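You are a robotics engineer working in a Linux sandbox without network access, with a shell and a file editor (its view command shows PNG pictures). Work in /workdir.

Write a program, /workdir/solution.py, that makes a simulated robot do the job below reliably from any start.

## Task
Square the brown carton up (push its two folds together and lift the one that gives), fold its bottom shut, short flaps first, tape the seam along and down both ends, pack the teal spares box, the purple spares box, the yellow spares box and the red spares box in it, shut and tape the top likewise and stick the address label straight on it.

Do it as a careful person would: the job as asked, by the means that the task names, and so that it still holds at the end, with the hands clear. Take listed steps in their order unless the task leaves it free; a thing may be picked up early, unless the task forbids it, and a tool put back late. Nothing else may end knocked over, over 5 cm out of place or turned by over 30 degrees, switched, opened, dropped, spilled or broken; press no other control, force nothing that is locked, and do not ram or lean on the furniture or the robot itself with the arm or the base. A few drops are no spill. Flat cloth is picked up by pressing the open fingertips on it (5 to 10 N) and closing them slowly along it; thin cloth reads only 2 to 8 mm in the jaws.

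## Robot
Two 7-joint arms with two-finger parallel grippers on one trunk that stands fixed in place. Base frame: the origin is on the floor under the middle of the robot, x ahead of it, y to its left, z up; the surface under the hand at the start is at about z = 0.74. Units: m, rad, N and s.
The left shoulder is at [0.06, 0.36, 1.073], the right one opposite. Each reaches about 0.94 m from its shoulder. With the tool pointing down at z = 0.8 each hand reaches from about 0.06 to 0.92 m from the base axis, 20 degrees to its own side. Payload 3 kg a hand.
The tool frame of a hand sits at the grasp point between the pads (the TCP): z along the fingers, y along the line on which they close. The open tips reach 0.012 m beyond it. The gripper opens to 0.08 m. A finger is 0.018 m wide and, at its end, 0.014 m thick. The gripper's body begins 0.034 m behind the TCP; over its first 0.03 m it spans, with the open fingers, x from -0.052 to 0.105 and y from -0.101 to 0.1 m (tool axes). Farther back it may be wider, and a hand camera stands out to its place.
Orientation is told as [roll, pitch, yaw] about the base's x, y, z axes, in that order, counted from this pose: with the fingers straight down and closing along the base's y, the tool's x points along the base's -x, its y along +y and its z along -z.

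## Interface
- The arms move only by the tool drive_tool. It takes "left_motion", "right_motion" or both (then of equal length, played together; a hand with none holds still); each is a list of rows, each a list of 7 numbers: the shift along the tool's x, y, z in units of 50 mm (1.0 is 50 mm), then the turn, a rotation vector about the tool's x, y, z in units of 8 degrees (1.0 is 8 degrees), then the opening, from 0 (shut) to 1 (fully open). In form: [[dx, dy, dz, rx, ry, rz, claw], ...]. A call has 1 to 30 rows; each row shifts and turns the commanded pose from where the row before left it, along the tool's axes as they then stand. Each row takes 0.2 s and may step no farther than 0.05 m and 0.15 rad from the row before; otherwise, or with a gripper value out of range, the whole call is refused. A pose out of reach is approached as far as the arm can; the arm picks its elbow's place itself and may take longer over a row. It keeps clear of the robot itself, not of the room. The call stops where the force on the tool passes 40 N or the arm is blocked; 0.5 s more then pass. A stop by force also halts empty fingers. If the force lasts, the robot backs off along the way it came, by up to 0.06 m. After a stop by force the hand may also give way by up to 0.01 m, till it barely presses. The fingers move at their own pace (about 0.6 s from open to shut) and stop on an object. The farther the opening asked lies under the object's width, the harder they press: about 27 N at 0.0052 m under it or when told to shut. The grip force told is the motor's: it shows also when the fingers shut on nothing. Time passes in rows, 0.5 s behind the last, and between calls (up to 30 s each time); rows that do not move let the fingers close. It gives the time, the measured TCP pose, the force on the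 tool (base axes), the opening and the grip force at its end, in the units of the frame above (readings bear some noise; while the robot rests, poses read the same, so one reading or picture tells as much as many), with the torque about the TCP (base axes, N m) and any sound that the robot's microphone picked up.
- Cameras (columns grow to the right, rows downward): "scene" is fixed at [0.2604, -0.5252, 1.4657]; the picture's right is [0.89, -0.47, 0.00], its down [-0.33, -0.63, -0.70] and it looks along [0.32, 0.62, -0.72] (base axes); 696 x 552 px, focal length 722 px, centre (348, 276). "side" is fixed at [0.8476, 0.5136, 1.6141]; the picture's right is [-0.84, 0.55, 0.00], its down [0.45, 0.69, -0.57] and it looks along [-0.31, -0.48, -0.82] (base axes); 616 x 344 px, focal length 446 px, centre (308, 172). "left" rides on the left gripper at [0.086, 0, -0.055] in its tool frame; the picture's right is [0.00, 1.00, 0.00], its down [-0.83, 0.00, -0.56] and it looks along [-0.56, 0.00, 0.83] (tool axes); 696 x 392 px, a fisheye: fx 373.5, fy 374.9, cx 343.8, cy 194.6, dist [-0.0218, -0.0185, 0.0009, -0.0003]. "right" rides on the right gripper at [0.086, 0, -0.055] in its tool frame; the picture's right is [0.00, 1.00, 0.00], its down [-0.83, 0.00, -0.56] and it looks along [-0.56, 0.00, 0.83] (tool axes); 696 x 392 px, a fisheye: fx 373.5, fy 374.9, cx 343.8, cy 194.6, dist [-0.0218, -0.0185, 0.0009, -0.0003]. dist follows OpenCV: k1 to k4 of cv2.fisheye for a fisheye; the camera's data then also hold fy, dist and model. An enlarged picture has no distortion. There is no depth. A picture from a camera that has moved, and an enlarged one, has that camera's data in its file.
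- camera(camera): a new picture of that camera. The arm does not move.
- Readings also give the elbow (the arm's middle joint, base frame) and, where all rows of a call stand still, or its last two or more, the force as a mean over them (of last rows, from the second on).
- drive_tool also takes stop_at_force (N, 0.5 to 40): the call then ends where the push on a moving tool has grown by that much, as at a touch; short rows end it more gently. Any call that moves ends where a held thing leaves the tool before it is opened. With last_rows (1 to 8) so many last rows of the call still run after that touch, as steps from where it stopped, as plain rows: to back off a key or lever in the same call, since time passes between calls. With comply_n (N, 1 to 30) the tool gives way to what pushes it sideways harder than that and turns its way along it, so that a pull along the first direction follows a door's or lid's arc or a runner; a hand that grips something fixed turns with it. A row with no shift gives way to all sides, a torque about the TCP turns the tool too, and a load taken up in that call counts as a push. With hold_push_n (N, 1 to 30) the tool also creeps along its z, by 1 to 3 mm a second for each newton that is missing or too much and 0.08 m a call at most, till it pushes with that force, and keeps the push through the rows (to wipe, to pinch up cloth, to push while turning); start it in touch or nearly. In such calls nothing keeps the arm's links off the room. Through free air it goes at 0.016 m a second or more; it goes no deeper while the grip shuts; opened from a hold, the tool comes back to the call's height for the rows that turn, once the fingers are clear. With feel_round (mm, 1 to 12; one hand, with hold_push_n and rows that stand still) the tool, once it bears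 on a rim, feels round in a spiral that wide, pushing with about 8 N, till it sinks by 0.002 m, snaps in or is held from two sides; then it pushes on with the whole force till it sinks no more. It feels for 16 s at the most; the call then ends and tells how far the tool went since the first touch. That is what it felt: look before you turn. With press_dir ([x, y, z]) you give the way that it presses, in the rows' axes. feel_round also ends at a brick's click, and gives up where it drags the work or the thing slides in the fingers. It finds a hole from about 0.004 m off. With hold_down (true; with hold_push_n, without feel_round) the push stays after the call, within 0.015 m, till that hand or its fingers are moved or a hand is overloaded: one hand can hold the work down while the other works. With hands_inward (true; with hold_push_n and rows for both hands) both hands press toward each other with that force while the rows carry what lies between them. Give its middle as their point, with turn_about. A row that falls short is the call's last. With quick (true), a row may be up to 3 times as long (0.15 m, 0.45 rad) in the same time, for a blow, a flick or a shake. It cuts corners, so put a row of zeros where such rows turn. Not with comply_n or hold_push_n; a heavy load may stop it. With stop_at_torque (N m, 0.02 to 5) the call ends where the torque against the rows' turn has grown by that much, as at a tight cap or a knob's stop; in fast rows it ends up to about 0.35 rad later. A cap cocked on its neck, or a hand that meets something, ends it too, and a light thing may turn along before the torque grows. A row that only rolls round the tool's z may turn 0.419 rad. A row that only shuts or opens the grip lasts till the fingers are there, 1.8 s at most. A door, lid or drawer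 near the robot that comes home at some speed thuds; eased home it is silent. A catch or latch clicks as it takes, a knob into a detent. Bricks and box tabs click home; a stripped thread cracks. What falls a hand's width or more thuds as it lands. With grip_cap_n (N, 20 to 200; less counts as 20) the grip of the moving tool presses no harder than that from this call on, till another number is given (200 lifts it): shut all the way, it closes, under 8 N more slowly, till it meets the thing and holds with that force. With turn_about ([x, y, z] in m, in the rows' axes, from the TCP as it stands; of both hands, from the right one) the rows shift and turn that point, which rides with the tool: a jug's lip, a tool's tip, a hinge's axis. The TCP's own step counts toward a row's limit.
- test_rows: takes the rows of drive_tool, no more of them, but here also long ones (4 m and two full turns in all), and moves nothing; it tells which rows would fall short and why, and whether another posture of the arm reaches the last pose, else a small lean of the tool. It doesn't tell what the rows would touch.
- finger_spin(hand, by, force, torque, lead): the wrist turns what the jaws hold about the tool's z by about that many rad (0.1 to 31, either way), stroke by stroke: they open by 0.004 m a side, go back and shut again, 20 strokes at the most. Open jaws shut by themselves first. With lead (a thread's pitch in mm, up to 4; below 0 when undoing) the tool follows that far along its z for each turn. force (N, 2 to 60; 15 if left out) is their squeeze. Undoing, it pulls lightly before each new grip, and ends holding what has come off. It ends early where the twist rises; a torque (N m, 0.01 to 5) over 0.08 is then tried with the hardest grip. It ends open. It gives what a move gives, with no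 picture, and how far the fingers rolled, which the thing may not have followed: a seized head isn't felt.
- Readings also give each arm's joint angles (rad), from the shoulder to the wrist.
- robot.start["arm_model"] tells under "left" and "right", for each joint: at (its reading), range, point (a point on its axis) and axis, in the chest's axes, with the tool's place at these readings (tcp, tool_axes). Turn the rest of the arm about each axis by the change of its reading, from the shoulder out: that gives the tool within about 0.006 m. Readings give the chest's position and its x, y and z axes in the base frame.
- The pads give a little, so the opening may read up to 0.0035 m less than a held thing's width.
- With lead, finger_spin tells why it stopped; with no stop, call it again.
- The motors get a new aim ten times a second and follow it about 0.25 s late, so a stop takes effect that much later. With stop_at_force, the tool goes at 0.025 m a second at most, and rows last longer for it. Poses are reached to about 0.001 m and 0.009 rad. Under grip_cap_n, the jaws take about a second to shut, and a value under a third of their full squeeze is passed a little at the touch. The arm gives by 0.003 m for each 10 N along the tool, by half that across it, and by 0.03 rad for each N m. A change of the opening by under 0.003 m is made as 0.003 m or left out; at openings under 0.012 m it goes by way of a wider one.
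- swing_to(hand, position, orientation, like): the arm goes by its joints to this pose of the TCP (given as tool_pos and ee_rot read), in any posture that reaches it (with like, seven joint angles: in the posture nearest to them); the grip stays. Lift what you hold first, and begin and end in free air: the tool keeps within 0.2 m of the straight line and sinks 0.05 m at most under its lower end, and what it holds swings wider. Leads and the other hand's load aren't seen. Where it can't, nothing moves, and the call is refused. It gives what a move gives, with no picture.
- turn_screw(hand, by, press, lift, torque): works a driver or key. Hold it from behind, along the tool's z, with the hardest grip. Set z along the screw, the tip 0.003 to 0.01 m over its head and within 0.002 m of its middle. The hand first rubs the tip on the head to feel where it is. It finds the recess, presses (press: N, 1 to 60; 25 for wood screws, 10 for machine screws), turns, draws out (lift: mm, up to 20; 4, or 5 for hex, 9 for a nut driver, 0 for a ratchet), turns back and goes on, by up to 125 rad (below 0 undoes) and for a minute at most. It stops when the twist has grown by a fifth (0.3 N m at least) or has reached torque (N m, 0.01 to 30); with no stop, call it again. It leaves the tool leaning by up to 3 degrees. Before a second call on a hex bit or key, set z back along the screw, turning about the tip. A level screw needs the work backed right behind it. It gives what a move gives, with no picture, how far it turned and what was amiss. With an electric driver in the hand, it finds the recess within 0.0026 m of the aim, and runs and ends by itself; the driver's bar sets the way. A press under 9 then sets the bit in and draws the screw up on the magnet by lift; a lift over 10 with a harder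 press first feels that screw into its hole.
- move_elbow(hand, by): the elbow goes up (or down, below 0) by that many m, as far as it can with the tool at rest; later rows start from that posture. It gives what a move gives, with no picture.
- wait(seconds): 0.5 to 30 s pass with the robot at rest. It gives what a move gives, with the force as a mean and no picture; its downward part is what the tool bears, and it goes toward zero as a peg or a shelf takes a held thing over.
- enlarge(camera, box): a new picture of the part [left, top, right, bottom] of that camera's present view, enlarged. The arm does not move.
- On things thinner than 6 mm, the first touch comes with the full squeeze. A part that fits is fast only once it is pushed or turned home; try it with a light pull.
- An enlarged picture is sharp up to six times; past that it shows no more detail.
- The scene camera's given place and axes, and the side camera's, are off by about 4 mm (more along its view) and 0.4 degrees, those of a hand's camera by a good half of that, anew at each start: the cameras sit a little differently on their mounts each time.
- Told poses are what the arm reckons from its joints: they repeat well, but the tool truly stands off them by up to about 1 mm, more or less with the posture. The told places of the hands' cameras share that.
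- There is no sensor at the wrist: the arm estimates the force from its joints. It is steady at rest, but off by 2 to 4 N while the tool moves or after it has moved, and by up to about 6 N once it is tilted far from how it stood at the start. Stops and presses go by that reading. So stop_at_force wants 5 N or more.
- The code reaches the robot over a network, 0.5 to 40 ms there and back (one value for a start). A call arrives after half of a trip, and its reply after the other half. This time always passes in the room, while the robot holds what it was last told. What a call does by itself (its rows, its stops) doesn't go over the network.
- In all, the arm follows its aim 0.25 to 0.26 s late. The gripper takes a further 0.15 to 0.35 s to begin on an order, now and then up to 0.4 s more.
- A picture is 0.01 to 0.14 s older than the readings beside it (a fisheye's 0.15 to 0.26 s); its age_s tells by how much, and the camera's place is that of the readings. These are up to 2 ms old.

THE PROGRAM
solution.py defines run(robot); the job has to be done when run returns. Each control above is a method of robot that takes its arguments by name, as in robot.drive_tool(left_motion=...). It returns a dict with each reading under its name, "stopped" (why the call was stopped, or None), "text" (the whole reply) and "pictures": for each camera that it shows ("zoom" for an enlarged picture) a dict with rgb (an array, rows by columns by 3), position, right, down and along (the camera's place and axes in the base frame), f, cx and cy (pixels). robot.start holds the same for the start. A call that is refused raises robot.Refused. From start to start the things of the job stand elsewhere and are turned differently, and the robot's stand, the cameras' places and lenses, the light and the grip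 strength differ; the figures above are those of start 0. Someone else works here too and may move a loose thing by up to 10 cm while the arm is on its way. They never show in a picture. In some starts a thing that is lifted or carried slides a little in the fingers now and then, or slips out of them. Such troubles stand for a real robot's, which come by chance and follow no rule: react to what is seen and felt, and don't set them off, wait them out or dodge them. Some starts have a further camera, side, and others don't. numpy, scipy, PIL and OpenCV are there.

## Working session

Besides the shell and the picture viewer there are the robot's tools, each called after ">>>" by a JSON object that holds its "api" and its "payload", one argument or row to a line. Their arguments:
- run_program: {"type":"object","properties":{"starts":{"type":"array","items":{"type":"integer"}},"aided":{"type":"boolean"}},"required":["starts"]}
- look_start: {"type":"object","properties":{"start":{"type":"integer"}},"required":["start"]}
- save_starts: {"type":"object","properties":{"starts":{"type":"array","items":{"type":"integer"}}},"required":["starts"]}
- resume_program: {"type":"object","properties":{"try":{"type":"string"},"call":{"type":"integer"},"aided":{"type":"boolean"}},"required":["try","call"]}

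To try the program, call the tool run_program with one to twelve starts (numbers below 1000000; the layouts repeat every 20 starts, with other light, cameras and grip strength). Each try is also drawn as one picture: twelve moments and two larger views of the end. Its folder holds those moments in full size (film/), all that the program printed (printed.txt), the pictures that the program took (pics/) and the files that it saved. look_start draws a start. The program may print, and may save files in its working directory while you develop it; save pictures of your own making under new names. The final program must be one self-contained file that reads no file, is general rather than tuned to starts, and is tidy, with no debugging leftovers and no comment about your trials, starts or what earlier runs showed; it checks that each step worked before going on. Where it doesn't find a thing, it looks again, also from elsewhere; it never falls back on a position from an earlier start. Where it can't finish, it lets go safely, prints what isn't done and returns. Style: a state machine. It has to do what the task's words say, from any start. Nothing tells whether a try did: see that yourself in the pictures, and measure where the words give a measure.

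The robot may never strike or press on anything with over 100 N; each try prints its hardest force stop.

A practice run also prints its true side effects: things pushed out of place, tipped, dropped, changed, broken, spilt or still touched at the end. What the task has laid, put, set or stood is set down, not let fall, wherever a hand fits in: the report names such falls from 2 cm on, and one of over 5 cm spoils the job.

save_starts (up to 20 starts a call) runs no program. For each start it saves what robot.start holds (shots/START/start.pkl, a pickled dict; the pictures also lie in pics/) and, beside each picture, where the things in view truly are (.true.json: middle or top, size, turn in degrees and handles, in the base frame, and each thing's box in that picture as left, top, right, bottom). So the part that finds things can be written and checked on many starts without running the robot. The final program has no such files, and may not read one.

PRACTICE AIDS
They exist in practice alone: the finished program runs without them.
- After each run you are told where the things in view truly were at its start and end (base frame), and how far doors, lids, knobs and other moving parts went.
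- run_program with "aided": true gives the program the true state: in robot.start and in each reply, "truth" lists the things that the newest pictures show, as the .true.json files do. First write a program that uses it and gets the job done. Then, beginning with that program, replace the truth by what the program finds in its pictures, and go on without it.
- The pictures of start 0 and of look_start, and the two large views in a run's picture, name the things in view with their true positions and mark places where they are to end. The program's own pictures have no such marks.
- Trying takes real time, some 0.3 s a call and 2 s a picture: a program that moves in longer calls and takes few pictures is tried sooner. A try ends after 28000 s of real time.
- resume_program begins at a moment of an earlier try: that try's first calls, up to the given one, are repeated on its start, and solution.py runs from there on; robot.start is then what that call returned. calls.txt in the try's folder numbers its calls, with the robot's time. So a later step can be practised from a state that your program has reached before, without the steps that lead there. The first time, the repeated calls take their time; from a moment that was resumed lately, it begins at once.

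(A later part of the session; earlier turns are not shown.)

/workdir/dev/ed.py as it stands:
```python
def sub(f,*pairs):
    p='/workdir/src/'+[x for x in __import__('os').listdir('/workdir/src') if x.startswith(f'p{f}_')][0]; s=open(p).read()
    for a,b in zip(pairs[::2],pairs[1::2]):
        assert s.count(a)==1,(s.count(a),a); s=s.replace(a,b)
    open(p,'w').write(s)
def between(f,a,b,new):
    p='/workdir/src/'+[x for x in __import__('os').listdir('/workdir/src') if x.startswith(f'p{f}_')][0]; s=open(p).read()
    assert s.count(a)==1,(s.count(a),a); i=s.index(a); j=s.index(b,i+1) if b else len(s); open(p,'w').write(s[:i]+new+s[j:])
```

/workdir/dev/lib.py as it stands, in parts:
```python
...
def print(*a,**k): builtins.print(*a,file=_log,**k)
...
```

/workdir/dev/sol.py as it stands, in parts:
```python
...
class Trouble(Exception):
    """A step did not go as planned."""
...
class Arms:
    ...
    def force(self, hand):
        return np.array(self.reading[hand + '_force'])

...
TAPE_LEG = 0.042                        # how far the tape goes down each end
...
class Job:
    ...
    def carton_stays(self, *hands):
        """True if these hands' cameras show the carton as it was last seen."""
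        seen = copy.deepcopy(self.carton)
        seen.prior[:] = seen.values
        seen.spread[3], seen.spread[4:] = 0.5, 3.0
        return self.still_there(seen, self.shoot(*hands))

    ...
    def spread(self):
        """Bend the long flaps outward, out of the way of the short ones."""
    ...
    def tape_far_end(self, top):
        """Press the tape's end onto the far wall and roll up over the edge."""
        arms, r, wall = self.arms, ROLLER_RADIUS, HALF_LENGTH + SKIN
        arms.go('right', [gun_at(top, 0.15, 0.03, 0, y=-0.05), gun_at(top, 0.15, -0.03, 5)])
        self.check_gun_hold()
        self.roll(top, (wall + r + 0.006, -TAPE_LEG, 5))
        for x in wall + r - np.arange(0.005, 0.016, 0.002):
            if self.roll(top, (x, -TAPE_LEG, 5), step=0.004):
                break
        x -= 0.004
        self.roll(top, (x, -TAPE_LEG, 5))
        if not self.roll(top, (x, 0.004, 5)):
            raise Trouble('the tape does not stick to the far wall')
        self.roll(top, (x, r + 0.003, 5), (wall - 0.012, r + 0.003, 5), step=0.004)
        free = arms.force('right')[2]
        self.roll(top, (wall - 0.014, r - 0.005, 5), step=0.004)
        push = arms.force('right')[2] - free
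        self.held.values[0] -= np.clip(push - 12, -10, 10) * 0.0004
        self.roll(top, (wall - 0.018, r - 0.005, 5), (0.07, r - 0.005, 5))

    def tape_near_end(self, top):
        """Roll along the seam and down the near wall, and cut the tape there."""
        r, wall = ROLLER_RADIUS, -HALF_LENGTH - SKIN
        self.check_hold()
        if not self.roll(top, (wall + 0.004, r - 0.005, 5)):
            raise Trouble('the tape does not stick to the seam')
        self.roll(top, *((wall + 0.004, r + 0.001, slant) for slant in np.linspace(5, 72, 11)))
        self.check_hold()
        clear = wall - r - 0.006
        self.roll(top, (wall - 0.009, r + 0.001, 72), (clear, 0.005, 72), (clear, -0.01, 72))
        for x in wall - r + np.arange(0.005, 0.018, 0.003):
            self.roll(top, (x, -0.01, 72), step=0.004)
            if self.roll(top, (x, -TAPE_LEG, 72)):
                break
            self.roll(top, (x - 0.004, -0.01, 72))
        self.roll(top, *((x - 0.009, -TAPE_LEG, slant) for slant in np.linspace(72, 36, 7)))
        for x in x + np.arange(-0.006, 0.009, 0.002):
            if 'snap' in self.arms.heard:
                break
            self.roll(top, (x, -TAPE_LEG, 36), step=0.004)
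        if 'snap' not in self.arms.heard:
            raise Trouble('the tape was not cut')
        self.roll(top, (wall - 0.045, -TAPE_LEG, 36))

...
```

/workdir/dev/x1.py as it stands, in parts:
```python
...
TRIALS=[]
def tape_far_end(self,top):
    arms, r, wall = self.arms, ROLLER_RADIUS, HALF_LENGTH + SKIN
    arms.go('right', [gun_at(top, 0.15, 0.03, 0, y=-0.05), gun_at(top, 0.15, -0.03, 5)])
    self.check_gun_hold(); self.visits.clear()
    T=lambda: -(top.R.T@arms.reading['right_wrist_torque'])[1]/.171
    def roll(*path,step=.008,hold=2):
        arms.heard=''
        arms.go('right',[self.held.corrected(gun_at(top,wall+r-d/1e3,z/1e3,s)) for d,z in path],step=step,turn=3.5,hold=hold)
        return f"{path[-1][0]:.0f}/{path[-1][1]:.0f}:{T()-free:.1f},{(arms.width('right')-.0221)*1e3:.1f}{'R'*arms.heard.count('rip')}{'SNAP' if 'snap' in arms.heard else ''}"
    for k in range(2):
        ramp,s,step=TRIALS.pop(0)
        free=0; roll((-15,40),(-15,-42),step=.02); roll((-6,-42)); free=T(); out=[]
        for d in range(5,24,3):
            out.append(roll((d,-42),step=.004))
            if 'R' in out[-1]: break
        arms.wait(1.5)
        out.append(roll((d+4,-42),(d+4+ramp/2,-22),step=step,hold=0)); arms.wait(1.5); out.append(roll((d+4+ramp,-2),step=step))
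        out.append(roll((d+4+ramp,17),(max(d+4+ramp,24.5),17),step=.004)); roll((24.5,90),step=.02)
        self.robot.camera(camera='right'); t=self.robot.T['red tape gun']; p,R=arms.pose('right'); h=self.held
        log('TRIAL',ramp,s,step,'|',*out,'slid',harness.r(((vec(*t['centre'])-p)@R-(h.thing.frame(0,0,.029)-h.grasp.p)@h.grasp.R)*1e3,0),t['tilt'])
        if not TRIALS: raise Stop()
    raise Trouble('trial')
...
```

```bash
cd /workdir; grep -n "shift_carton" runs/106_start50/trace.txt | sed -E 's/ T\[[^]]*\]//g; s/ q\[[^]]*\]//g; s/ el\[[^]]*\]//g' | cut -c1-200; grep -n "Carton/S\|^\[" runs/106_start50/log.txt | cut -c1-150 | sed -n 1,70p; ls runs/123_start75 | head -20; ls runs/123_start75/film
```

```text
121:169 403s shift_carton:1802>rest:271 L[0.54 0.3 1.09] F[1.0 -2.6 0.4] w0.0796 g0.0  
122:170 406s shift_carton:1802>rest:271 R[0.54 -0.3 1.09] F[1.2 1.7 0.5] w0.08 g0.1  
123:171 410s tape:1890>shift_carton:1803 L[0.491 0.01 0.958] F[2.1 -1.8 0.7] w0.0796 g0.0 R[0.505 -0.234 0.958] F[2.4 0.5 0.2] w0.08 g0.1  
124:172 413s shift_carton:1804>clasp:1790 L[0.491 0.01 0.898] F[1.5 -1.7 0.8] w0.0796 g0.1 R[0.506 -0.234 0.897] F[1.2 0.7 -0.5] w0.08 g0.2  
125:173 414s shift_carton:1804>clasp:1792 L[0.492 -0.012 0.897] F[0.5 -0.1 0.4] w0.0796 g0.1 R[0.505 -0.212 0.897] F[3.2 -2.0 -0.5] w0.08 g0.0  
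126:174 416s shift_carton:1804>clasp:1794 L[0.494 -0.014 0.897] F[-0.2 11.1 0.2] w0.0796 g0.2 R[0.505 -0.209 0.898] F[3.6 -13.9 -0.7] w0.08 g0.1  
127:175 419s tape:1890>shift_carton:1805 L[0.492 -0.004 0.904] F[-3.6 8.6 0.9] w0.0796 g0.1 R[0.581 -0.178 0.906] F[7.4 -12.0 -1.3] w0.08 g0.0  
128:176 421s tape:1890>shift_carton:1807 L[0.492 -0.003 0.897] F[-5.1 8.2 1.8] w0.0796 g0.2 R[0.581 -0.178 0.899] F[7.1 -10.8 -0.7] w0.08 g0.0  
129:177 423s tape:1890>shift_carton:1808 L[0.479 0.019 0.976] F[1.2 -3.2 -1.7] w0.0796 g0.1 R[0.591 -0.199 0.977] F[2.0 -1.4 -1.1] w0.08 g0.1  
194:269 595s shift_carton:1802>rest:271 L[0.54 0.301 1.09] F[1.0 -1.4 0.1] w0.0796 g0.1  
195:270 597s shift_carton:1802>rest:271 R[0.54 -0.3 1.09] F[0.3 1.2 -0.7] w0.08 g0.1  
196:271 602s lay_down:1988>shift_carton:1803 L[0.45 0.003 0.958] F[0.9 -1.5 0.3] w0.0796 g0.0 R[0.566 -0.213 0.957] F[3.2 -0.9 0.7] w0.08 g0.1  
197:272 605s shift_carton:1804>clasp:1790 L[0.45 0.003 0.897] F[1.3 -3.1 1.1] w0.0796 g0.1 R[0.566 -0.214 0.897] F[2.8 -0.1 2.0] w0.08 g0.1  
198:273 607s shift_carton:1804>clasp:1792 L[0.46 -0.017 0.898] F[2.2 -1.3 0.8] w0.0796 g0.0 R[0.556 -0.194 0.896] F[3.3 -2.0 0.5] w0.08 g0.0  
199:274 608s shift_carton:1804>clasp:1794 L[0.463 -0.02 0.896] F[-3.5 9.0 0.9] w0.0796 g0.1 R[0.554 -0.192 0.898] F[8.4 -12.9 0.1] w0.08 g0.0  
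200:275 612s lay_down:1988>shift_carton:1805 L[0.524 0.006 0.905] F[-1.7 12.0 -0.8] w0.0796 g0.0 R[0.55 -0.187 0.905] F[2.9 -14.2 0.5] w0.08 g0.1  
201:276 613s lay_down:1988>shift_carton:1807 L[0.523 0.006 0.897] F[0.6 9.5 0.9] w0.0796 g0.1 R[0.55 -0.187 0.898] F[3.8 -12.8 1.4] w0.08 g0.1  
202:277 616s lay_down:1988>shift_carton:1808 L[0.518 0.031 0.977] F[0.6 -3.2 0.1] w0.0796 g0.0 R[0.553 -0.212 0.977] F[1.5 -0.2 -3.4] w0.08 g0.0  
1:[0|0s] survey
3:[16|25s] clear
4:[30|52s] clear
5:[38|60s] square
8:[57|149s] stand_up
10:[73|188s] stand_up
11:     76 find Carton/So[0.535 -0.091] [27.0 1.0 1.0 0.0 1.0 1.0] s0.98 err[0.1 -0.3] z0.871 yaw -153.0 bw=91 lw=89 rw=89
12:[78|197s] spread
13:     81 find Carton/So[0.535 -0.091] [27.0 1.0 0.0 1.0 1.0 1.0] s0.97 err[0.3 -0.5] z0.871 yaw -153.0 bw=91 rw=89 lw=89
14:     81 find Carton/So[0.535 -0.091] [27.0 2.0 79.0 79.0 0.0 1.0] s0.79 err[0.3 -0.5] z0.871 yaw -153.0 bw=91 rw=89 lw=89
15:     84 near Carton/So[0.535 -0.09] [27.0 1.0 -1.0 -1.0 0.0 -0.0] s0.97 err[-0.2 0.7] z0.871 yaw -153.0 bw=91 lw=89 rw=89
16:[90|216s] fold_short
17:     93 find Carton/So[0.536 -0.092] [27.0 1.0 1.0 0.0 -9.0 -9.0] s0.98 err[-0.6 -0.5] z0.871 yaw -153.0 fb=-11 bb=-10 bw=91 rw=89 lw=89 bt=2
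18:     93 find Carton/So[0.536 -0.092] [27.0 2.0 85.0 80.0 -10.0 -10.0] s0.79 err[-0.6 -0.5] z0.871 yaw -153.0 fb=-11 bb=-10 bw=91 rw=89 lw=89 bt=2
19:     96 near Carton/So[0.537 -0.093] [27.0 3.0 -0.0 -3.0 -10.0 -9.0] s0.88 err[-0.4 -1.0] z0.871 yaw -153.0 lw=89 rw=89 fb=-11 bb=-10 bw=91
20:[105|264s] fold_long
21:     108 find Carton/So[0.534 -0.092] [26.0 2.0 85.0 80.0 -9.0 -10.0] s0.95 err[-0.1 0.1] z0.871 yaw -154.0 bb=-10 fb=-11 rb=90 lb=96 bw=92 lw=88 r
22:     108 find Carton/So[0.534 -0.092] [26.0 2.0 88.0 88.0 85.0 82.0] s0.72 err[-0.1 0.1] z0.871 yaw -154.0 bb=-10 fb=-11 rb=90 lb=96 bw=92 lw=88 rw
23:     111 near Carton/So[0.533 -0.092] [26.0 1.0 88.0 88.0 -7.0 -8.0] s0.96 err[-0.6 0.5] z0.871 yaw -154.0 fb=-11 bb=-10 bw=92 rb=90 lb=96 rw=88 lw
24:[118|306s] tape
25:     121 find Carton/So[0.534 -0.093] [27.0 3.0 88.0 88.0 52.0 53.0] s0.98 err[-0.5 -0.2] z0.871 yaw -154.0 fb=50 bb=52 rb=90 lb=96 bw=92 lw=88 rw=
26:     121 find Carton/So[0.534 -0.093] [26.0 3.0 88.0 88.0 87.0 86.0] s0.85 err[-0.5 -0.1] z0.871 yaw -154.0 fb=50 bb=52 rb=90 lb=96 bw=92 lw=88 rw=
31:     139 near Carton/So[0.538 -0.091] [26.0 2.0 88.0 89.0 53.0 54.0] s0.96 err[3.1 2.4] z0.871 yaw -154.0 bb=52 fb=50 rb=90 lb=96 rw=88 bw=92 lw=88
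36:[165|395s] tape
37:     168 find Carton/So[0.498 -0.112] [3.0 3.0 88.0 88.0 56.0 53.0] s0.99 err[-1.0 -0.7] z0.871 yaw -177.0 bb=53 fb=53 rb=90 lb=95 bw=92 lw=88 rw=8
38:     168 find Carton/So[0.498 -0.112] [3.0 3.0 88.0 88.0 57.0 57.0] s0.99 err[-1.1 -0.7] z0.871 yaw -177.0 bb=53 fb=53 rb=90 lb=95 bw=92 lw=88 rw=8
39:[181|431s] tape
40:     184 find Carton/So[0.507 -0.105] [28.0 3.0 88.0 88.0 54.0 54.0] s0.98 err[-0.1 -0.8] z0.871 yaw -153.0 bb=53 fb=53 rb=90 lb=95 bw=92 lw=88 rw=
41:     184 find Carton/So[0.507 -0.105] [28.0 3.0 88.0 88.0 86.0 85.0] s0.84 err[0.1 -0.7] z0.871 yaw -153.0 bb=53 fb=53 rb=90 lb=95 bw=92 lw=88 rw=8
44:[198|460s] tape
45:     201 find Carton/So[0.506 -0.105] [28.0 3.0 88.0 88.0 55.0 54.0] s0.98 err[-0.5 -0.8] z0.871 yaw -153.0 fb=53 bb=53 rb=90 lb=95 bw=92 lw=88 rw=
46:     201 find Carton/So[0.507 -0.105] [27.0 3.0 88.0 88.0 87.0 86.0] s0.85 err[-0.4 -0.7] z0.871 yaw -153.0 fb=53 bb=53 rb=90 lb=95 bw=92 lw=88 rw=
51:     219 near Carton/So[0.51 -0.103] [27.0 2.0 88.0 88.0 56.0 56.0] s0.99 err[2.7 1.4] z0.871 yaw -153.0 bb=53 fb=53 rb=90 lb=95 rw=88 bw=92 lw=88
57:[255|575s] check_tape
58:     258 find Carton/So[0.507 -0.105] [28.0 3.0 88.0 88.0 85.0 83.0] s0.95 err[-0.3 -0.5] z0.871 yaw -152.0 fb=90 bb=90 rb=90 lb=95 bw=92 lw=88 rw=
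59:     258 find Carton/So[0.507 -0.104] [28.0 3.0 88.0 88.0 83.0 81.0] s0.96 err[-0.2 -0.4] z0.871 yaw -152.0 fb=90 bb=90 rb=90 lb=95 bw=92 lw=88 rw=
60:[265|588s] lay_down
61:     268 find Carton/So[0.507 -0.105] [28.0 3.0 88.0 88.0 85.0 82.0] s0.96 err[-0.3 -0.7] z0.871 yaw -152.0 fb=90 bb=90 rb=90 lb=95 bw=92 lw=88 rw=
62:[281|624s] lay_down
63:     284 find Carton/So[0.497 -0.097] [8.0 3.0 88.0 88.0 84.0 81.0] s0.94 err[-0.3 -0.4] z0.871 yaw -172.0 bb=90 rb=90 fb=90 lb=95 bw=92 lw=88 rw=8
64:[299|664s] lay_down
66:[304|674s] set_upright
68:[322|714s] set_upright
69:     325 find Carton/Ss[0.532 -0.091] [27.0 -2.0 0.0 2.0 1.0 2.0] s0.99 err[-0.6 -0.9] z0.792 yaw 27.0 bt=1 lt=1 bw=92 rw=88 lw=88
70:[327|724s] spread
71:     330 find Carton/Ss[0.532 -0.091] [27.0 -2.0 1.0 1.0 1.0 1.0] s0.98 err[-0.8 -1.0] z0.792 yaw 27.0 bt=1 lt=1 bw=92 rw=88 lw=88 lb=92 rb=90
72:     330 find Carton/Ss[0.532 -0.091] [27.0 -2.0 88.0 88.0 2.0 1.0] s0.83 err[-0.9 -1.0] z0.792 yaw 27.0 bt=1 lt=1 bw=92 rw=88 lw=88 lb=92 rb=90
73:     333 near Carton/Ss[0.532 -0.09] [27.0 -2.0 -0.0 1.0 -0.0 1.0] s0.97 err[-0.5 0.1] z0.792 yaw 27.0 bt=1 lt=1 bw=92 lw=88 rw=88 fb=90 bb=90
74:[339|745s] pack
75:     342 find Carton/Ss[0.531 -0.091] [27.0 -2.0 1.0 1.0 -13.0 -14.0] s0.99 err[-0.2 -0.7] z0.792 yaw 27.0 ft=-14 bt=-15 lt=1 bw=92 rw=88 lw=88 lb=
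83:     362 near Carton/Ss[0.531 -0.092] [27.0 -1.0 -1.0 0.0 -15.0 -15.0] s0.69 err[-0.7 -1.2] z0.792 yaw 27.0 bt=-15 ft=-14 lt=1 bw=92 lw=88 rw=88 bb
84:[368|795s] pack
85:     371 find Carton/Ss[0.531 -0.091] [27.0 -2.0 1.0 1.0 -13.0 -14.0] s0.99 err[-0.3 -0.8] z0.792 yaw 27.0 ft=-14 bt=-15 lt=1 bw=92 rw=88 lw=88 lb=
93:     392 near Carton/Ss[0.531 -0.092] [28.0 -1.0 -1.0 0.0 -15.0 -15.0] s0.91 err[-0.6 -1.5] z0.792 yaw 27.0 ft=-14 bt=-15 lt=1 bw=92 rw=88 lw=88 fb
94:[398|854s] pack
95:     401 find Carton/Ss[0.531 -0.091] [27.0 -2.0 1.0 1.0 -13.0 -14.0] s0.99 err[-0.2 -0.5] z0.792 yaw 27.0 ft=-14 bt=-15 lt=1 bw=92 rw=88 lw=88 lb=
102:     421 near Carton/Ss[0.532 -0.091] [28.0 -1.0 1.0 0.0 -15.0 -15.0] s0.78 err[0.3 -1.0] z0.792 yaw 27.0 bt=-15 ft=-14 lt=1 bw=92 lw=88 rw=88 bb=
104:[427|903s] pack
105:     430 find Carton/Ss[0.531 -0.091] [27.0 -2.0 1.0 1.0 -13.0 -14.0] s1.00 err[-0.3 -0.9] z0.792 yaw 27.0 ft=-14 bt=-15 lt=1 bw=92 rw=88 lw=88 lb
111:     451 near Carton/Ss[0.532 -0.091] [28.0 -1.0 1.0 0.0 -15.0 -15.0] s0.92 err[0.1 -0.8] z0.792 yaw 27.0 ft=-14 bt=-15 lt=1 bw=92 lw=88 rw=88 fb=
113:[457|960s] pack
114:     460 find Carton/Ss[0.531 -0.091] [27.0 -2.0 1.0 2.0 -13.0 -13.0] s0.99 err[-0.0 -0.9] z0.792 yaw 27.0 ft=-14 bt=-15 lt=1 bw=92 rw=88 lw=88 lb
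116:[465|973s] fold_short
117:     468 find Carton/Ss[0.531 -0.091] [27.0 -2.0 1.0 1.0 -13.0 -13.0] s0.99 err[-0.3 -0.5] z0.792 yaw 27.0 ft=-14 bt=-15 lt=1 bw=92 rw=88 lw=88 lb
118:     468 find Carton/Ss[0.531 -0.091] [27.0 -2.0 88.0 88.0 -13.0 -14.0] s0.83 err[-0.3 -0.6] z0.792 yaw 27.0 ft=-14 bt=-15 lt=1 bw=92 rw=88 lw=88 
119:     471 near Carton/Ss[0.531 -0.091] [27.0 -1.0 0.0 0.0 -14.0 -14.0] s0.87 err[-0.9 -0.0] z0.792 yaw 27.0 lt=1 rw=88 lw=88 bt=-15 ft=-14 lb=92 rb
120:[480|1022s] fold_long
121:     483 find Carton/Ss[0.531 -0.091] [28.0 -2.0 88.0 88.0 -13.0 -13.0] s1.00 err[-0.6 -0.1] z0.792 yaw 28.0 bt=-15 ft=-14 rt=92 lt=92 bw=92 rw=88
122:     483 find Carton/Ss[0.531 -0.091] [29.0 -2.0 88.0 88.0 87.0 87.0] s0.77 err[-0.8 -0.1] z0.792 yaw 28.0 bt=-15 ft=-14 rt=92 lt=92 bw=92 rw=88 l
123:     486 near Carton/Ss[0.53 -0.09] [28.0 -2.0 88.0 88.0 -11.0 -14.0] s0.96 err[-1.8 0.7] z0.792 yaw 28.0 ft=-14 bt=-15 bw=92 lt=92 rt=92 fb=90 bb
calls.txt
ck179.pkl
ck245.pkl
ck281.pkl
ck302.pkl
ck324.pkl
ck348.pkl
ck374.pkl
ck389.pkl
ck425.pkl
ck498.pkl
ck534.pkl
ck590.pkl
ck606.pkl
ck622.pkl
ck638.pkl
ck654.pkl
ck670.pkl
ck686.pkl
ck702.pkl
00_0s.png
01_34s.png
02_89s.png
03_137s.png
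04_251s.png
05_361s.png
06_558s.png
07_771s.png
08_954s.png
09_1121s.png
10_1382s.png
11_1558s.png
```

```bash
cd /workdir; awk '$1>=638 && $1<=654' runs/123_start75/trace.txt | sed -E 's/ T\[[^]]*\]//g; s/ q\[[^]]*\]//g; s/ el\[[^]]*\]//g' | cut -c1-130; python3 -c "
import cv2,numpy as np
a=[cv2.imread('runs/123_start75/film/'+f) for f in ('10_1382s.png','11_1558s.png')]
print(a[0].shape); cv2.imwrite('v/m.png',np.hstack(a))"
```

```text
638 1372s rest:266 R[0.54 -0.31 1.09] F[1.3 -0.9 -0.9] w0.08 g0.0  
639 1377s look_at_carton:1546>look:1492 L[0.556 0.057 1.202] F[-0.2 -0.3 -0.2] w0.08 g0.0 R[0.514 -0.238 1.202] F[1.0 -0.5 -1.4] w
642 1380s shift_carton:1875>rest:266 L[0.54 0.3 1.09] F[0.3 -1.1 0.8] w0.08 g0.0  
643 1382s shift_carton:1875>rest:266 R[0.54 -0.31 1.09] F[1.2 -0.5 -0.6] w0.08 g0.2  
644 1387s tape:1964>shift_carton:1876 L[0.432 -0.006 0.958] F[0.8 -0.6 -0.2] w0.08 g0.1 R[0.547 -0.222 0.957] F[2.0 2.1 -2.6] w0.0
645 1390s shift_carton:1877>clasp:1863 L[0.431 -0.006 0.897] F[0.7 -1.3 1.8] w0.08 g0.1 R[0.546 -0.222 0.897] F[3.4 1.3 -1.0] w0.0
646 1392s shift_carton:1877>clasp:1865 L[0.441 -0.025 0.897] F[-0.6 0.6 -0.6] w0.08 g0.2 R[0.537 -0.203 0.897] F[3.2 1.1 -1.0] w0.
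647 1394s shift_carton:1877>clasp:1867 L[0.444 -0.028 0.897] F[-5.1 9.9 0.0] w0.08 g0.0 R[0.535 -0.2 0.899] F[8.3 -8.8 -1.7] w0.08
648 1397s tape:1964>shift_carton:1878 L[0.491 -0.004 0.904] F[-6.6 9.3 -0.7] w0.08 g0.0 R[0.58 -0.177 0.907] F[7.2 -9.2 -0.9] w0.0
649 1398s tape:1964>shift_carton:1880 L[0.491 -0.004 0.896] F[-5.2 9.9 0.0] w0.08 g0.0 R[0.58 -0.178 0.899] F[7.0 -8.4 -1.2] w0.08
650 1401s tape:1964>shift_carton:1881 L[0.479 0.019 0.976] F[-0.2 -0.8 -0.7] w0.08 g0.0 R[0.591 -0.199 0.977] F[2.1 1.8 -1.3] w0.0
651 1402s rest:264 L[0.48 0.02 1.07] F[0.2 -1.4 -1.4] w0.08 g0.0  
652 1405s rest:266 L[0.54 0.299 1.089] F[-0.3 -1.3 1.7] w0.08 g0.1  
653 1406s rest:264 R[0.591 -0.199 1.07] F[2.2 1.8 -1.9] w0.08 g0.0  
654 1410s rest:266 R[0.54 -0.31 1.09] F[0.9 0.0 -1.3] w0.08 g0.0  
(400, 640, 3)
```

View /workdir/v/m.png

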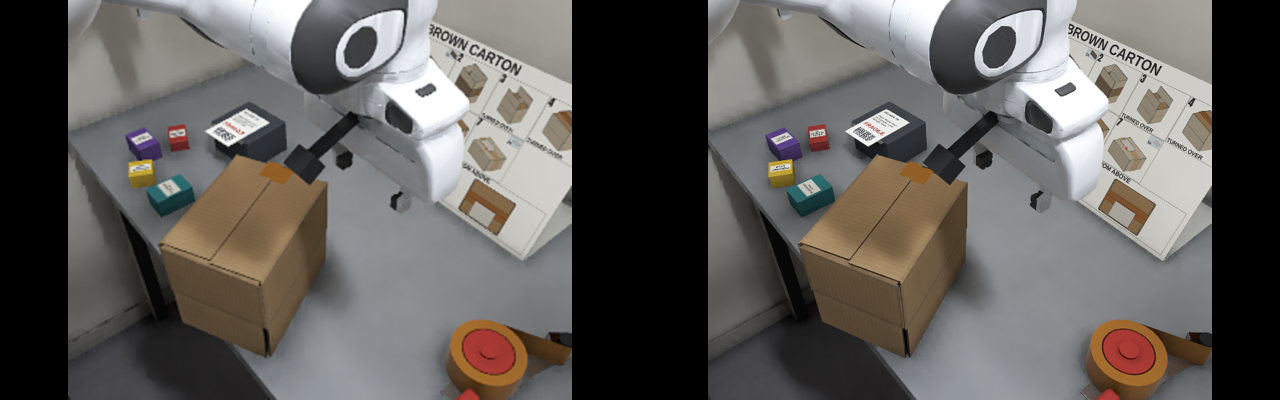

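```bash
cd /workdir; for r in 10[0-9] 11[0-8]; do :; done; grep -h "" runs/{10[4-9],11[0-8]}_*/printed.txt 2>/dev/null | sed -E 's/[0-9]+/N/g' | cut -c1-110 | sort | uniq -c | sort -rn | head -40; echo; grep -H "MOVED" runs/{09[0-9],10[0-9],11[0-8]}_*/log.txt 2>/dev/null | cut -c1-140 | head -60
```

```text
     11 tape: the tape does not stick to the far wall
      7 tape: stopped in row N (right hand): the held thing left the tool; the commanded pose is now the measured one
      7 pack: the red box does not go in
      7 pack: stopped in row N (left hand): the held thing left the tool; the commanded pose is now the measured one
      6 pack: the left hand did not get hold of the thing
      5 right_gun: stopped in row N (right hand): the force on the tool passed its limit at N N (the readings are from
      4 stick_label: a pose was out of reach
      4 right_gun: stopped in row N (right hand): the held thing left the tool; the commanded pose is now the measured
      4 pack: not found: Box
      4 N N.N N.N
      3 tape: the tape was not cut
      3 tape: the tape gun has slid in the fingers
      3 pack: the teal box has slid in the fingers
      3 pack: a pose was out of reach
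      2 tape: the tape gun has moved
      2 pack: the carton has moved
      2 Not done: stick the label on
      2 Not done: pack the boxes, fold its top shut, tape its top, stick the label on
      1 stick_label: the label is still on its feeder
      1 pack: the fingers met something on the way down
      1 drops: stopped in row N (right hand): the held thing left the tool; the commanded pose is now the measured one
      1 drops: a pose was out of reach
      1 clear: the fingers met something on the way down
      1 clear: stopped in row N (right hand): the held thing left the tool; the commanded pose is now the measured one
      1 clear: stopped in row N (left hand): the held thing left the tool; the commanded pose is now the measured one
      1 clear: stopped in row N (left hand): the force on the tool passed its limit at N N (the readings are from afte
      1 check_tape: the tape is not as it should be
      1 Not done: tape its top, stick the label on
      1 None N.N N.N

runs/096_start40/log.txt:     575 MOVED Gun[0.543 -0.413] [26.0] s0.00
runs/096_start40/log.txt:     603 MOVED Gun[0.543 -0.413] [26.0] s0.00
runs/096_start40/log.txt:     631 MOVED Gun[0.543 -0.413] [26.0] s0.00
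runs/096_start40/log.txt:     659 MOVED Gun[0.543 -0.413] [26.0] s0.00
runs/096_start47/log.txt:     188 MOVED Gun[0.565 -0.427] [9.8] s0.02 err[178.1 40.4 70.8]
runs/096_start47/log.txt:     238 MOVED Gun[0.389 -0.47] [-60.6] s0.00
runs/096_start47/log.txt:     267 MOVED Gun[0.389 -0.47] [-60.6] s0.00
runs/096_start58/log.txt:     557 MOVED Gun[0.691 -0.464] [10.7] s0.05 err[42.6 -149.8 104.7]
runs/096_start58/log.txt:     586 MOVED Gun[0.691 -0.464] [10.7] s0.00 err[42.6 -149.8 104.7]
runs/096_start58/log.txt:     615 MOVED Gun[0.691 -0.464] [10.7] s0.00 err[42.6 -149.8 104.7]
runs/096_start58/log.txt:     644 MOVED Gun[0.691 -0.464] [10.7] s0.00 err[42.6 -149.8 104.7]
runs/096_start58/log.txt:     673 MOVED Gun[0.691 -0.464] [10.7] s0.00 err[42.6 -149.8 104.7]
runs/106_start28/log.txt:     546 MOVED Gun[0.579 -0.376] [18.0] s0.19 err[-40.8 -14.2 0.0]
runs/106_start50/log.txt:     188 MOVED Gun[0.62 -0.474] [-2.1] s0.15 err[-86.9 2.5 -0.1]
runs/111_start69/log.txt:     191 MOVED Gun[0.553 -0.448] [15.5] s0.98 err[-0.8 1.0 0.5]
runs/113_start69/log.txt:     193 MOVED Gun[0.547 -0.445] [23.5] s0.96 err[-1.2 0.6 0.5]
runs/115_start69/log.txt:     177 MOVED Gun[0.542 -0.449] [24.2] s0.96 err[-0.9 0.6 0.2]
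runs/116_start74/log.txt:     380 MOVED Carton/Ss[0.522 -0.095] [28.0 -8.0 -3.0 0.0 8.0 -15.0] s0.79 err[-9.0 -3.7] z0.792 yaw 28.0 bt=-15 f
```

```bash
cd /workdir; for d in runs/116_start7{0,1,2,3,5,8}; do echo $d; grep "tape_far_end" $d/trace.txt | head -14 | sed -E 's/ T\[[^]]*\]//g; s/ q\[[^]]*\]//g; s/ el\[[^]]*\]//g; s/tape_far_end//' | cut -c1-130; done; grep -n "def gun_at" -A14 src/p4_poses.py; grep -n "class Held" -A70 src/p3_things.py
```

```text
runs/116_start70
204 492s tape:1968>:1992 R[0.684 -0.011 1.064] F[-1.0 0.2 -4.3] w0.0219 g41.3  
206 494s :1994>roll:1985 R[0.668 -0.02 1.05] F[-0.1 0.0 -4.4] w0.0219 g41.1  
207 495s :1996>roll:1985 R[0.659 -0.024 1.05] F[1.7 1.8 -4.5] w0.0219 g41.3  
208 496s :1996>roll:1985 R[0.658 -0.025 1.05] F[3.0 2.8 -4.6] w0.0219 g41.1 ['rip'] 
209 497s :1999>roll:1985 R[0.655 -0.027 1.05] F[4.4 2.8 -4.8] w0.0219 g40.8  
210 499s :2000>roll:1985 R[0.655 -0.028 1.096] F[1.2 0.3 -4.4] w0.0219 g40.4 ['rip'] 
211 502s :2002>roll:1985 R[0.641 -0.033 1.107] F[-1.7 0.7 -1.6] w0.0219 g40.5 ['rip'] 
212 503s :2004>roll:1985 R[0.64 -0.034 1.107] F[-0.2 1.2 15.5] w0.0219 g41.3  
213 505s :2007>roll:1985 R[0.613 -0.048 1.107] F[0.4 1.1 12.3] w0.0219 g41.1 ['rip'] 
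502 1096s tape:1968>:1992 R[0.678 -0.007 0.988] F[0.7 -0.8 -6.4] w0.0219 g40.8  
504 1097s :1994>roll:1985 R[0.663 -0.017 0.973] F[0.3 0.3 -7.0] w0.0219 g41.0  
505 1099s :1996>roll:1985 R[0.654 -0.022 0.973] F[2.8 2.0 -6.2] w0.0219 g41.1  
506 1100s :1996>roll:1985 R[0.653 -0.023 0.973] F[4.5 3.2 -6.2] w0.0219 g40.9 ['rip'] 
507 1101s :1999>roll:1985 R[0.65 -0.025 0.974] F[5.2 2.8 -5.3] w0.0219 g41.2  
runs/116_start71
128 329s tape:1968>:1992 R[0.681 -0.014 1.064] F[1.0 -3.0 -4.0] w0.0218 g44.0  
130 330s :1994>roll:1985 R[0.666 -0.023 1.051] F[-0.7 -2.3 -3.8] w0.0218 g44.1  
131 332s :1996>roll:1985 R[0.658 -0.028 1.051] F[3.7 0.1 -3.4] w0.0218 g44.1  
132 333s :1996>roll:1985 R[0.656 -0.028 1.05] F[3.9 0.4 -4.5] w0.0218 g43.7 ['rip'] 
133 334s :1999>roll:1985 R[0.653 -0.03 1.052] F[5.9 1.6 -3.7] w0.0218 g44.0  
134 336s :2000>roll:1985 R[0.652 -0.03 1.098] F[2.9 -0.6 -1.7] w0.0218 g44.4 ['rip, rip'] 
135 339s :2002>roll:1985 R[0.64 -0.037 1.107] F[-0.7 -1.9 -5.3] w0.0218 g44.3  
136 340s :2004>roll:1985 R[0.638 -0.037 1.106] F[0.5 -1.5 11.3] w0.0218 g43.9  
137 342s :2007>roll:1985 R[0.611 -0.05 1.107] F[0.7 -1.2 7.1] w0.0218 g44.2 ['rip'] 
479 1028s tape:1968>:1992 R[0.679 -0.008 0.988] F[-0.4 -3.8 -4.1] w0.0218 g43.5  
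481 1030s :1994>roll:1985 R[0.665 -0.018 0.974] F[0.0 -3.0 -5.4] w0.0218 g44.3  
482 1032s :1996>roll:1985 R[0.657 -0.023 0.974] F[1.6 -1.5 -5.1] w0.0218 g44.7  
483 1033s :1996>roll:1985 R[0.655 -0.024 0.974] F[2.8 -1.6 -4.8] w0.0218 g44.3 ['rip'] 
484 1034s :1999>roll:1985 R[0.652 -0.026 0.974] F[4.6 0.4 -4.2] w0.0218 g43.8  
runs/116_start72
141 352s tape:1968>:1992 R[0.681 -0.013 1.064] F[3.3 -4.0 -5.8] w0.022 g31.6  
143 353s :1994>roll:1985 R[0.666 -0.022 1.05] F[2.9 -3.5 -5.3] w0.022 g32.6  
144 355s :1996>roll:1985 R[0.657 -0.027 1.051] F[5.2 -2.3 -6.2] w0.022 g32.4  
145 356s :1996>roll:1985 R[0.655 -0.028 1.051] F[6.3 -1.8 -6.2] w0.022 g31.5 ['rip'] 
146 357s :1999>roll:1985 R[0.652 -0.029 1.051] F[7.9 -1.2 -6.1] w0.022 g31.4  
147 359s :2000>roll:1985 R[0.652 -0.029 1.098] F[5.7 -2.5 -3.1] w0.022 g32.2 ['rip, rip'] 
148 361s :2002>roll:1985 R[0.639 -0.036 1.108] F[2.9 -4.2 -4.2] w0.022 g32.3  
149 363s :2004>roll:1985 R[0.637 -0.037 1.106] F[4.6 -2.9 10.0] w0.022 g31.7  
150 365s :2007>roll:1985 R[0.611 -0.05 1.106] F[4.7 -3.4 9.4] w0.022 g32.2 ['rip'] 
570 1250s tape:1968>:1992 R[0.68 -0.012 0.987] F[4.5 -2.9 -4.0] w0.022 g32.1  
572 1252s :1994>roll:1985 R[0.665 -0.022 0.973] F[3.7 -2.2 -4.4] w0.022 g32.0  
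573 1253s :1996>roll:1985 R[0.656 -0.027 0.974] F[6.8 -1.8 -4.4] w0.022 g31.6  
574 1254s :1996>roll:1985 R[0.654 -0.028 0.974] F[7.5 -0.7 -4.3] w0.022 g32.1 ['rip'] 
575 1256s :1999>roll:1985 R[0.651 -0.029 0.974] F[8.6 -0.7 -4.7] w0.022 g31.8  
runs/116_start73
142 354s tape:1968>:1992 R[0.683 -0.016 1.065] F[0.8 -3.7 -2.1] w0.0218 g37.9  
144 355s :1994>roll:1985 R[0.669 -0.026 1.05] F[0.8 -3.4 -1.5] w0.0218 g38.3  
145 357s :1996>roll:1985 R[0.66 -0.03 1.05] F[4.7 -0.7 -2.8] w0.0218 g37.9  
146 358s :1996>roll:1985 R[0.658 -0.032 1.05] F[5.2 0.5 -2.9] w0.0218 g37.7 ['rip'] 
147 359s :1999>roll:1985 R[0.655 -0.033 1.051] F[5.5 -0.1 -2.6] w0.022 g38.3  
148 361s :2000>roll:1985 R[0.654 -0.033 1.098] F[3.3 -1.7 -0.8] w0.022 g37.9 ['rip, rip'] 
149 363s :2002>roll:1985 R[0.642 -0.04 1.107] F[1.3 -3.4 -3.0] w0.0218 g37.9  
150 365s :2004>roll:1985 R[0.64 -0.04 1.107] F[2.4 -1.8 11.2] w0.0218 g37.7  
151 367s :2007>roll:1985 R[0.614 -0.054 1.106] F[0.7 -1.7 12.9] w0.0218 g38.6 ['rip'] 
440 962s tape:1968>:1992 R[0.681 -0.011 0.986] F[-0.2 -2.7 -3.3] w0.0218 g38.7  
442 964s :1994>roll:1985 R[0.667 -0.022 0.972] F[0.8 -3.7 -1.9] w0.0218 g38.1  
443 966s :1996>roll:1985 R[0.658 -0.027 0.972] F[2.7 -0.2 -2.0] w0.0218 g38.0 ['rip'] 
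444 967s :1999>roll:1985 R[0.655 -0.028 0.973] F[5.5 0.7 -1.8] w0.022 g38.5  
445 969s :2000>roll:1985 R[0.654 -0.029 1.019] F[2.3 -1.5 -0.3] w0.022 g37.9 ['rip, rip'] 
runs/116_start75
203 463s tape:1968>:1992 R[0.677 -0.011 1.063] F[3.8 4.6 -5.7] w0.022 g20.3  
205 464s :1994>roll:1985 R[0.662 -0.02 1.051] F[3.7 5.6 -5.7] w0.022 g20.2  
206 466s :1996>roll:1985 R[0.653 -0.025 1.052] F[7.1 7.3 -6.0] w0.022 g20.0  
207 467s :1996>roll:1985 R[0.652 -0.026 1.052] F[7.4 6.9 -6.3] w0.0221 g20.2  
208 468s :1996>roll:1985 R[0.65 -0.027 1.052] F[8.4 7.4 -6.0] w0.0222 g20.1 ['rip'] 
209 469s :1999>roll:1985 R[0.647 -0.029 1.052] F[8.1 7.0 -6.5] w0.0225 g19.6  
210 471s :2000>roll:1985 R[0.646 -0.029 1.098] F[5.7 7.0 -4.1] w0.0226 g19.6 ['rip'] 
211 473s :2002>roll:1985 R[0.635 -0.034 1.108] F[3.5 5.1 -5.4] w0.022 g20.1  
212 475s :2004>roll:1985 R[0.634 -0.034 1.108] F[4.6 5.9 9.3] w0.022 g20.0 ['rip'] 
213 477s :2007>roll:1985 R[0.608 -0.048 1.108] F[5.4 6.2 6.8] w0.022 g19.7 ['rip'] 
510 1091s tape:1968>:1992 R[0.682 -0.012 0.985] F[3.0 4.1 -6.4] w0.022 g19.6  
512 1092s :1994>roll:1985 R[0.668 -0.02 0.973] F[4.6 5.5 -6.3] w0.022 g20.0  
513 1094s :1996>roll:1985 R[0.659 -0.026 0.973] F[6.9 7.2 -6.5] w0.022 g19.7  
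514 1095s :1996>roll:1985 R[0.657 -0.026 0.973] F[7.2 7.3 -6.2] w0.0221 g20.0  
runs/116_start78
235 522s tape:1968>:1992 R[0.68 -0.012 1.063] F[-3.0 -0.5 -4.4] w0.0218 g29.2  
237 523s :1994>roll:1985 R[0.666 -0.021 1.049] F[-2.6 0.8 -3.5] w0.0218 g28.9  
238 525s :1996>roll:1985 R[0.656 -0.026 1.05] F[0.9 2.6 -4.3] w0.0218 g29.0 ['rip'] 
239 526s :1999>roll:1985 R[0.654 -0.027 1.05] F[2.1 3.1 -3.6] w0.0218 g28.8  
240 528s :2000>roll:1985 R[0.653 -0.027 1.096] F[0.6 1.2 -2.0] w0.0222 g29.1 ['rip, rip'] 
241 530s :2002>roll:1985 R[0.638 -0.035 1.107] F[-3.0 0.1 -0.6] w0.0218 g29.9  
242 532s :2004>roll:1985 R[0.637 -0.035 1.106] F[-1.2 1.1 18.1] w0.0218 g29.0  
243 534s :2007>roll:1985 R[0.61 -0.049 1.106] F[-0.6 0.6 10.7] w0.0218 g29.5 ['rip'] 
533 1131s tape:1968>:1992 R[0.677 -0.01 0.987] F[-3.6 -0.6 -4.3] w0.0218 g29.2  
535 1133s :1994>roll:1985 R[0.662 -0.019 0.974] F[-1.4 0.8 -5.0] w0.0218 g29.3  
536 1134s :1996>roll:1985 R[0.653 -0.024 0.974] F[-1.4 2.3 -6.1] w0.0218 g29.1  
537 1136s :1996>roll:1985 R[0.652 -0.025 0.975] F[0.2 2.8 -5.3] w0.0218 g29.0 ['rip'] 
538 1137s :1999>roll:1985 R[0.648 -0.027 0.974] F[2.1 2.7 -5.6] w0.0222 g28.6  
539 1139s :2000>roll:1985 R[0.647 -0.027 1.02] F[-2.1 0.6 -2.0] w0.0222 g28.6 ['rip'] 
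444:def gun_at(top, x, z, slant, y=0.0):
445-    """The goal that puts the held gun's roller over the seam; slant 0 has the gun hanging."""
446-    ahead, up = top.R @ vec(sin(slant), 0, -cos(slant)), top.R @ vec(cos(slant), 0, sin(slant))
447-    arm = ROLLER - HANDLE
448-    return Goal(top(x, y, z) - arm[0] * ahead - arm[1] * up,
449-                np.stack([-ahead, up, -np.cross(ahead, up)], 1), 0.0)
450-
451-
452-def on_seam(top, above):
453-    """The left hand's fingertips on both long flaps."""
454-    return Goal(top(-0.03, 0, TIP + above), top.R @ ry(-10) @ DOWN, 0.7)
455-
456-
457-def beside_seam(top, above):
458-    """The left hand's fingertips on the left flap, with the hand leaning clear of the gun."""
294:class Held(Thing):
295-    """A thing in a hand.
296-
297-    Its values tell how it has slid along the tool's axes, turned about the
298-    tool's y, and sprung about its z.
299-    """
300-
301-    def __init__(self, thing, hand, grasp):
302-        super().__init__()
303-        self.values, self.prior = np.zeros((2, 5))
304-        self.spread = vec(0.005, 0.001, 0.005, 10, 3)
305-        self.thing, self.hand, self.grasp = thing, hand, grasp
306-        self.pose, self.opening = grasp[:2], 0.0        # the hand's, at the last look
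307-        self.shapes = [(colour, (thing.frame.to_base(faces) - grasp.p) @ grasp.R)
308-                       for colour, faces in thing.parts()]
309-
310-    @property
311-    def frame(self):
312-        return self
313-
314-    def to_base(self, points):
315-        in_tool = points @ (ry(self.values[3]) @ rz(self.values[4])).T + self.values[:3]
316-        return in_tool @ self.pose[1].T + self.pose[0]
317-
318-    def parts(self):
319-        return self.shapes
320-
321-    def follow(self, views, pose, opening):
322-        """Fit it to views taken with the hand at pose. It stays as it was if that fails."""
323-        self.pose, self.opening, before = pose, opening, self.values.copy()
324-        guesses = [(0, turn, 0) for turn in (0, 20, -20, 40, -40)]
325-        long_handle = isinstance(self.thing, Gun)       # one view shows no short slide along it
326-        if long_handle:
327-            guesses[1:1] = (0, 0, 8), (0, 0, -8)
328-            guesses += [(x - before[0], 0, 0) for x in np.arange(-0.12, 0, 0.01)]
329-        for slide, turn, sprung in guesses:
330-            self.values[:] = self.prior[:] = before + (slide, 0, 0, turn, sprung)
331-            self.spread[0] = 0.0001 if long_handle and len(views) == 1 and not slide else 0.005
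332-            fit([self], views, reaches=(24, 12, 6, 3))
333-            if self.support > FOUND:
334-                return
335-        self.values[:] = before
336-
337-    def corrected(self, goal):
338-        """The goal that holds the thing as goal would, had it not slid."""
339-        x, _, z, turn, sprung = self.values
340-        R = goal.R @ rz(-sprung if abs(sprung) > 3 else 0) @ ry(-turn)
341-        return Goal(goal.p - R @ vec(x, 0, z), R, 0.0)
```

```bash
cd /workdir/dev; python3 - <<'E'
from ed import *
between(5,"        for x in wall + r - np.arange(0.005, 0.016, 0.002):","    def tape_near_end",
'''        for x in wall + r - np.arange(0.005, 0.024, 0.003):
            if self.roll(top, (x, -TAPE_LEG, 5), step=0.004):
                break
        # Weak jaws give way, and keep the roller pressed on only while the hand moves in.
        give = np.interp(arms.reading['right_gripper_force'], (22, 32), (0.012, 0.0))
        lower, upper = x - 0.004, x - 0.004 - give
        if not self.roll(top, (lower, -TAPE_LEG, 5), (upper, 0.004, 5)):
            raise Trouble('the tape does not stick to the far wall')
        x = min(upper, wall - 0.012)
        self.roll(top, (upper, r + 0.003, 5), (x, r + 0.003, 5), step=0.004)
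        free = arms.force('right')[2]
        self.roll(top, (x - 0.002, r - 0.005, 5), step=0.004)
        push = arms.force('right')[2] - free
        self.held.values[0] -= np.clip(push - 12, -10, 10) * 0.0004
        self.roll(top, (x - 0.006, r - 0.005, 5), (0.07, r - 0.005, 5))

''')
sub(5,'''        seen.spread[3], seen.spread[4:] = 0.5, 3.0
''','''        seen.spread[3], seen.spread[4:] = 0.5, 3.0
''')
E
grep -n "ROLLER_RADIUS =\|^SKIN\|^HALF" ../src/*.py; grep -n "class Carton" -A62 ../src/p3_things.py
```

```text
../src/p3_things.py:3:HALF_LENGTH, HALF_WIDTH = 0.112, 0.082  # to the middle of the carton's boards
../src/p3_things.py:4:HALF_HEIGHT = 0.051                     # to the hinges of the long flaps
../src/p3_things.py:7:SKIN = 0.00175                          # half the thickness of the board
../src/p3_things.py:17:ROLLER_RADIUS = 0.0125
48:class Carton(Thing):
49-    """The squared carton, standing or lying with its working end towards the robot.
50-
51-    Its further values are its skew and how far the four flaps of that end
52-    (two short, two long) are folded in. The other end is shut or stands open.
53-    """
54-
55-    yaws = np.arange(-90, 90, 3)
56-
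57-    def __init__(self, frame, lying, shut, short=0.0, long=0.0, loose=10.0):
58-        self.lying, self.shut = lying, shut
59-        self.shape = [(0.0, 4.0)] + [(angle, loose) for angle in (short, short, long, long)]
60-        super().__init__(*frame.origin[:2], frame.yaw)
61-        self.below = HALF_HEIGHT + (SKIN if shut else FLAP)
62-        self.middle = HALF_LENGTH + SKIN if lying else self.below
63-        above = HALF_HEIGHT + SKIN + FLAP * cos(min(short, long))
64-        x, y = HALF_LENGTH + SKIN, HALF_WIDTH + SKIN - FLAP * sin(min(long, 0))
65-        self.blocks = [(-above, self.below, -y, y, 2 * x) if lying
66-                       else (-x, x, -y, y, self.below + above)]
67-
68-    @property
69-    def skew(self):
70-        return self.values[3]
71-
72-    @property
73-    def flaps(self):
74-        return self.values[4:]
75-
76-    @property
77-    def top(self):
78-        """The frame in the middle of the upper end, at the long flaps' hinges."""
79-        return self.frame.moved(z=self.middle + HALF_HEIGHT)
80-
81-    def placed(self, points):
82-        if self.lying:
83-            points = points @ ry(-90).T
84-            points[..., 1] += (points[..., 2] + self.middle) * np.tan(np.radians(self.skew))
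85-        else:
86-            points = points + points[..., 1:2] * vec(np.tan(np.radians(self.skew)), 0, 0)
87-        return points + self.middle * UP
88-
89-    def parts(self):
90-        faces = []
91-        for k, out in enumerate((vec(1, 0, 0), vec(-1, 0, 0), vec(0, 1, 0), vec(0, -1, 0))):
92-            away, half = (HALF_LENGTH, HALF_WIDTH) if k < 2 else (HALF_WIDTH, HALF_LENGTH)
93-            hinge, along = HALF_HEIGHT - SHORT_DROP * (k < 2), np.cross(UP, out)
94-            outer, wide, narrow = out * (away + SKIN), along * (half + SKIN), along * (half - 0.004)
95-            strips = [(outer - hinge * UP, 2 * hinge * UP, wide),
96-                      (outer + hinge * UP,
97-                       FLAP * (UP * cos(self.flaps[k]) - out * sin(self.flaps[k])), narrow)]
98-            if not self.shut:
99-                strips.append((outer - hinge * UP, -FLAP * UP, narrow))
100-            faces += [[a - w, a + w, a + run + w, a + run - w] for a, run, w in strips]
101-        if self.shut:
102-            faces.append(level(rectangle(-HALF_LENGTH, HALF_LENGTH, -HALF_WIDTH, HALF_WIDTH),
103-                               -HALF_HEIGHT))
104-        return [('brown', self.placed(np.array(faces)))]
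105-
106-    def marks(self):
107-        x, y = HALF_LENGTH - 0.004, HALF_WIDTH - 0.004
108-        heights = [0.006 - self.below, 0.0, HALF_HEIGHT - 0.006]
109-        if abs(self.flaps).max() < 20:
110-            heights.append(HALF_HEIGHT + FLAP - 0.015)
```

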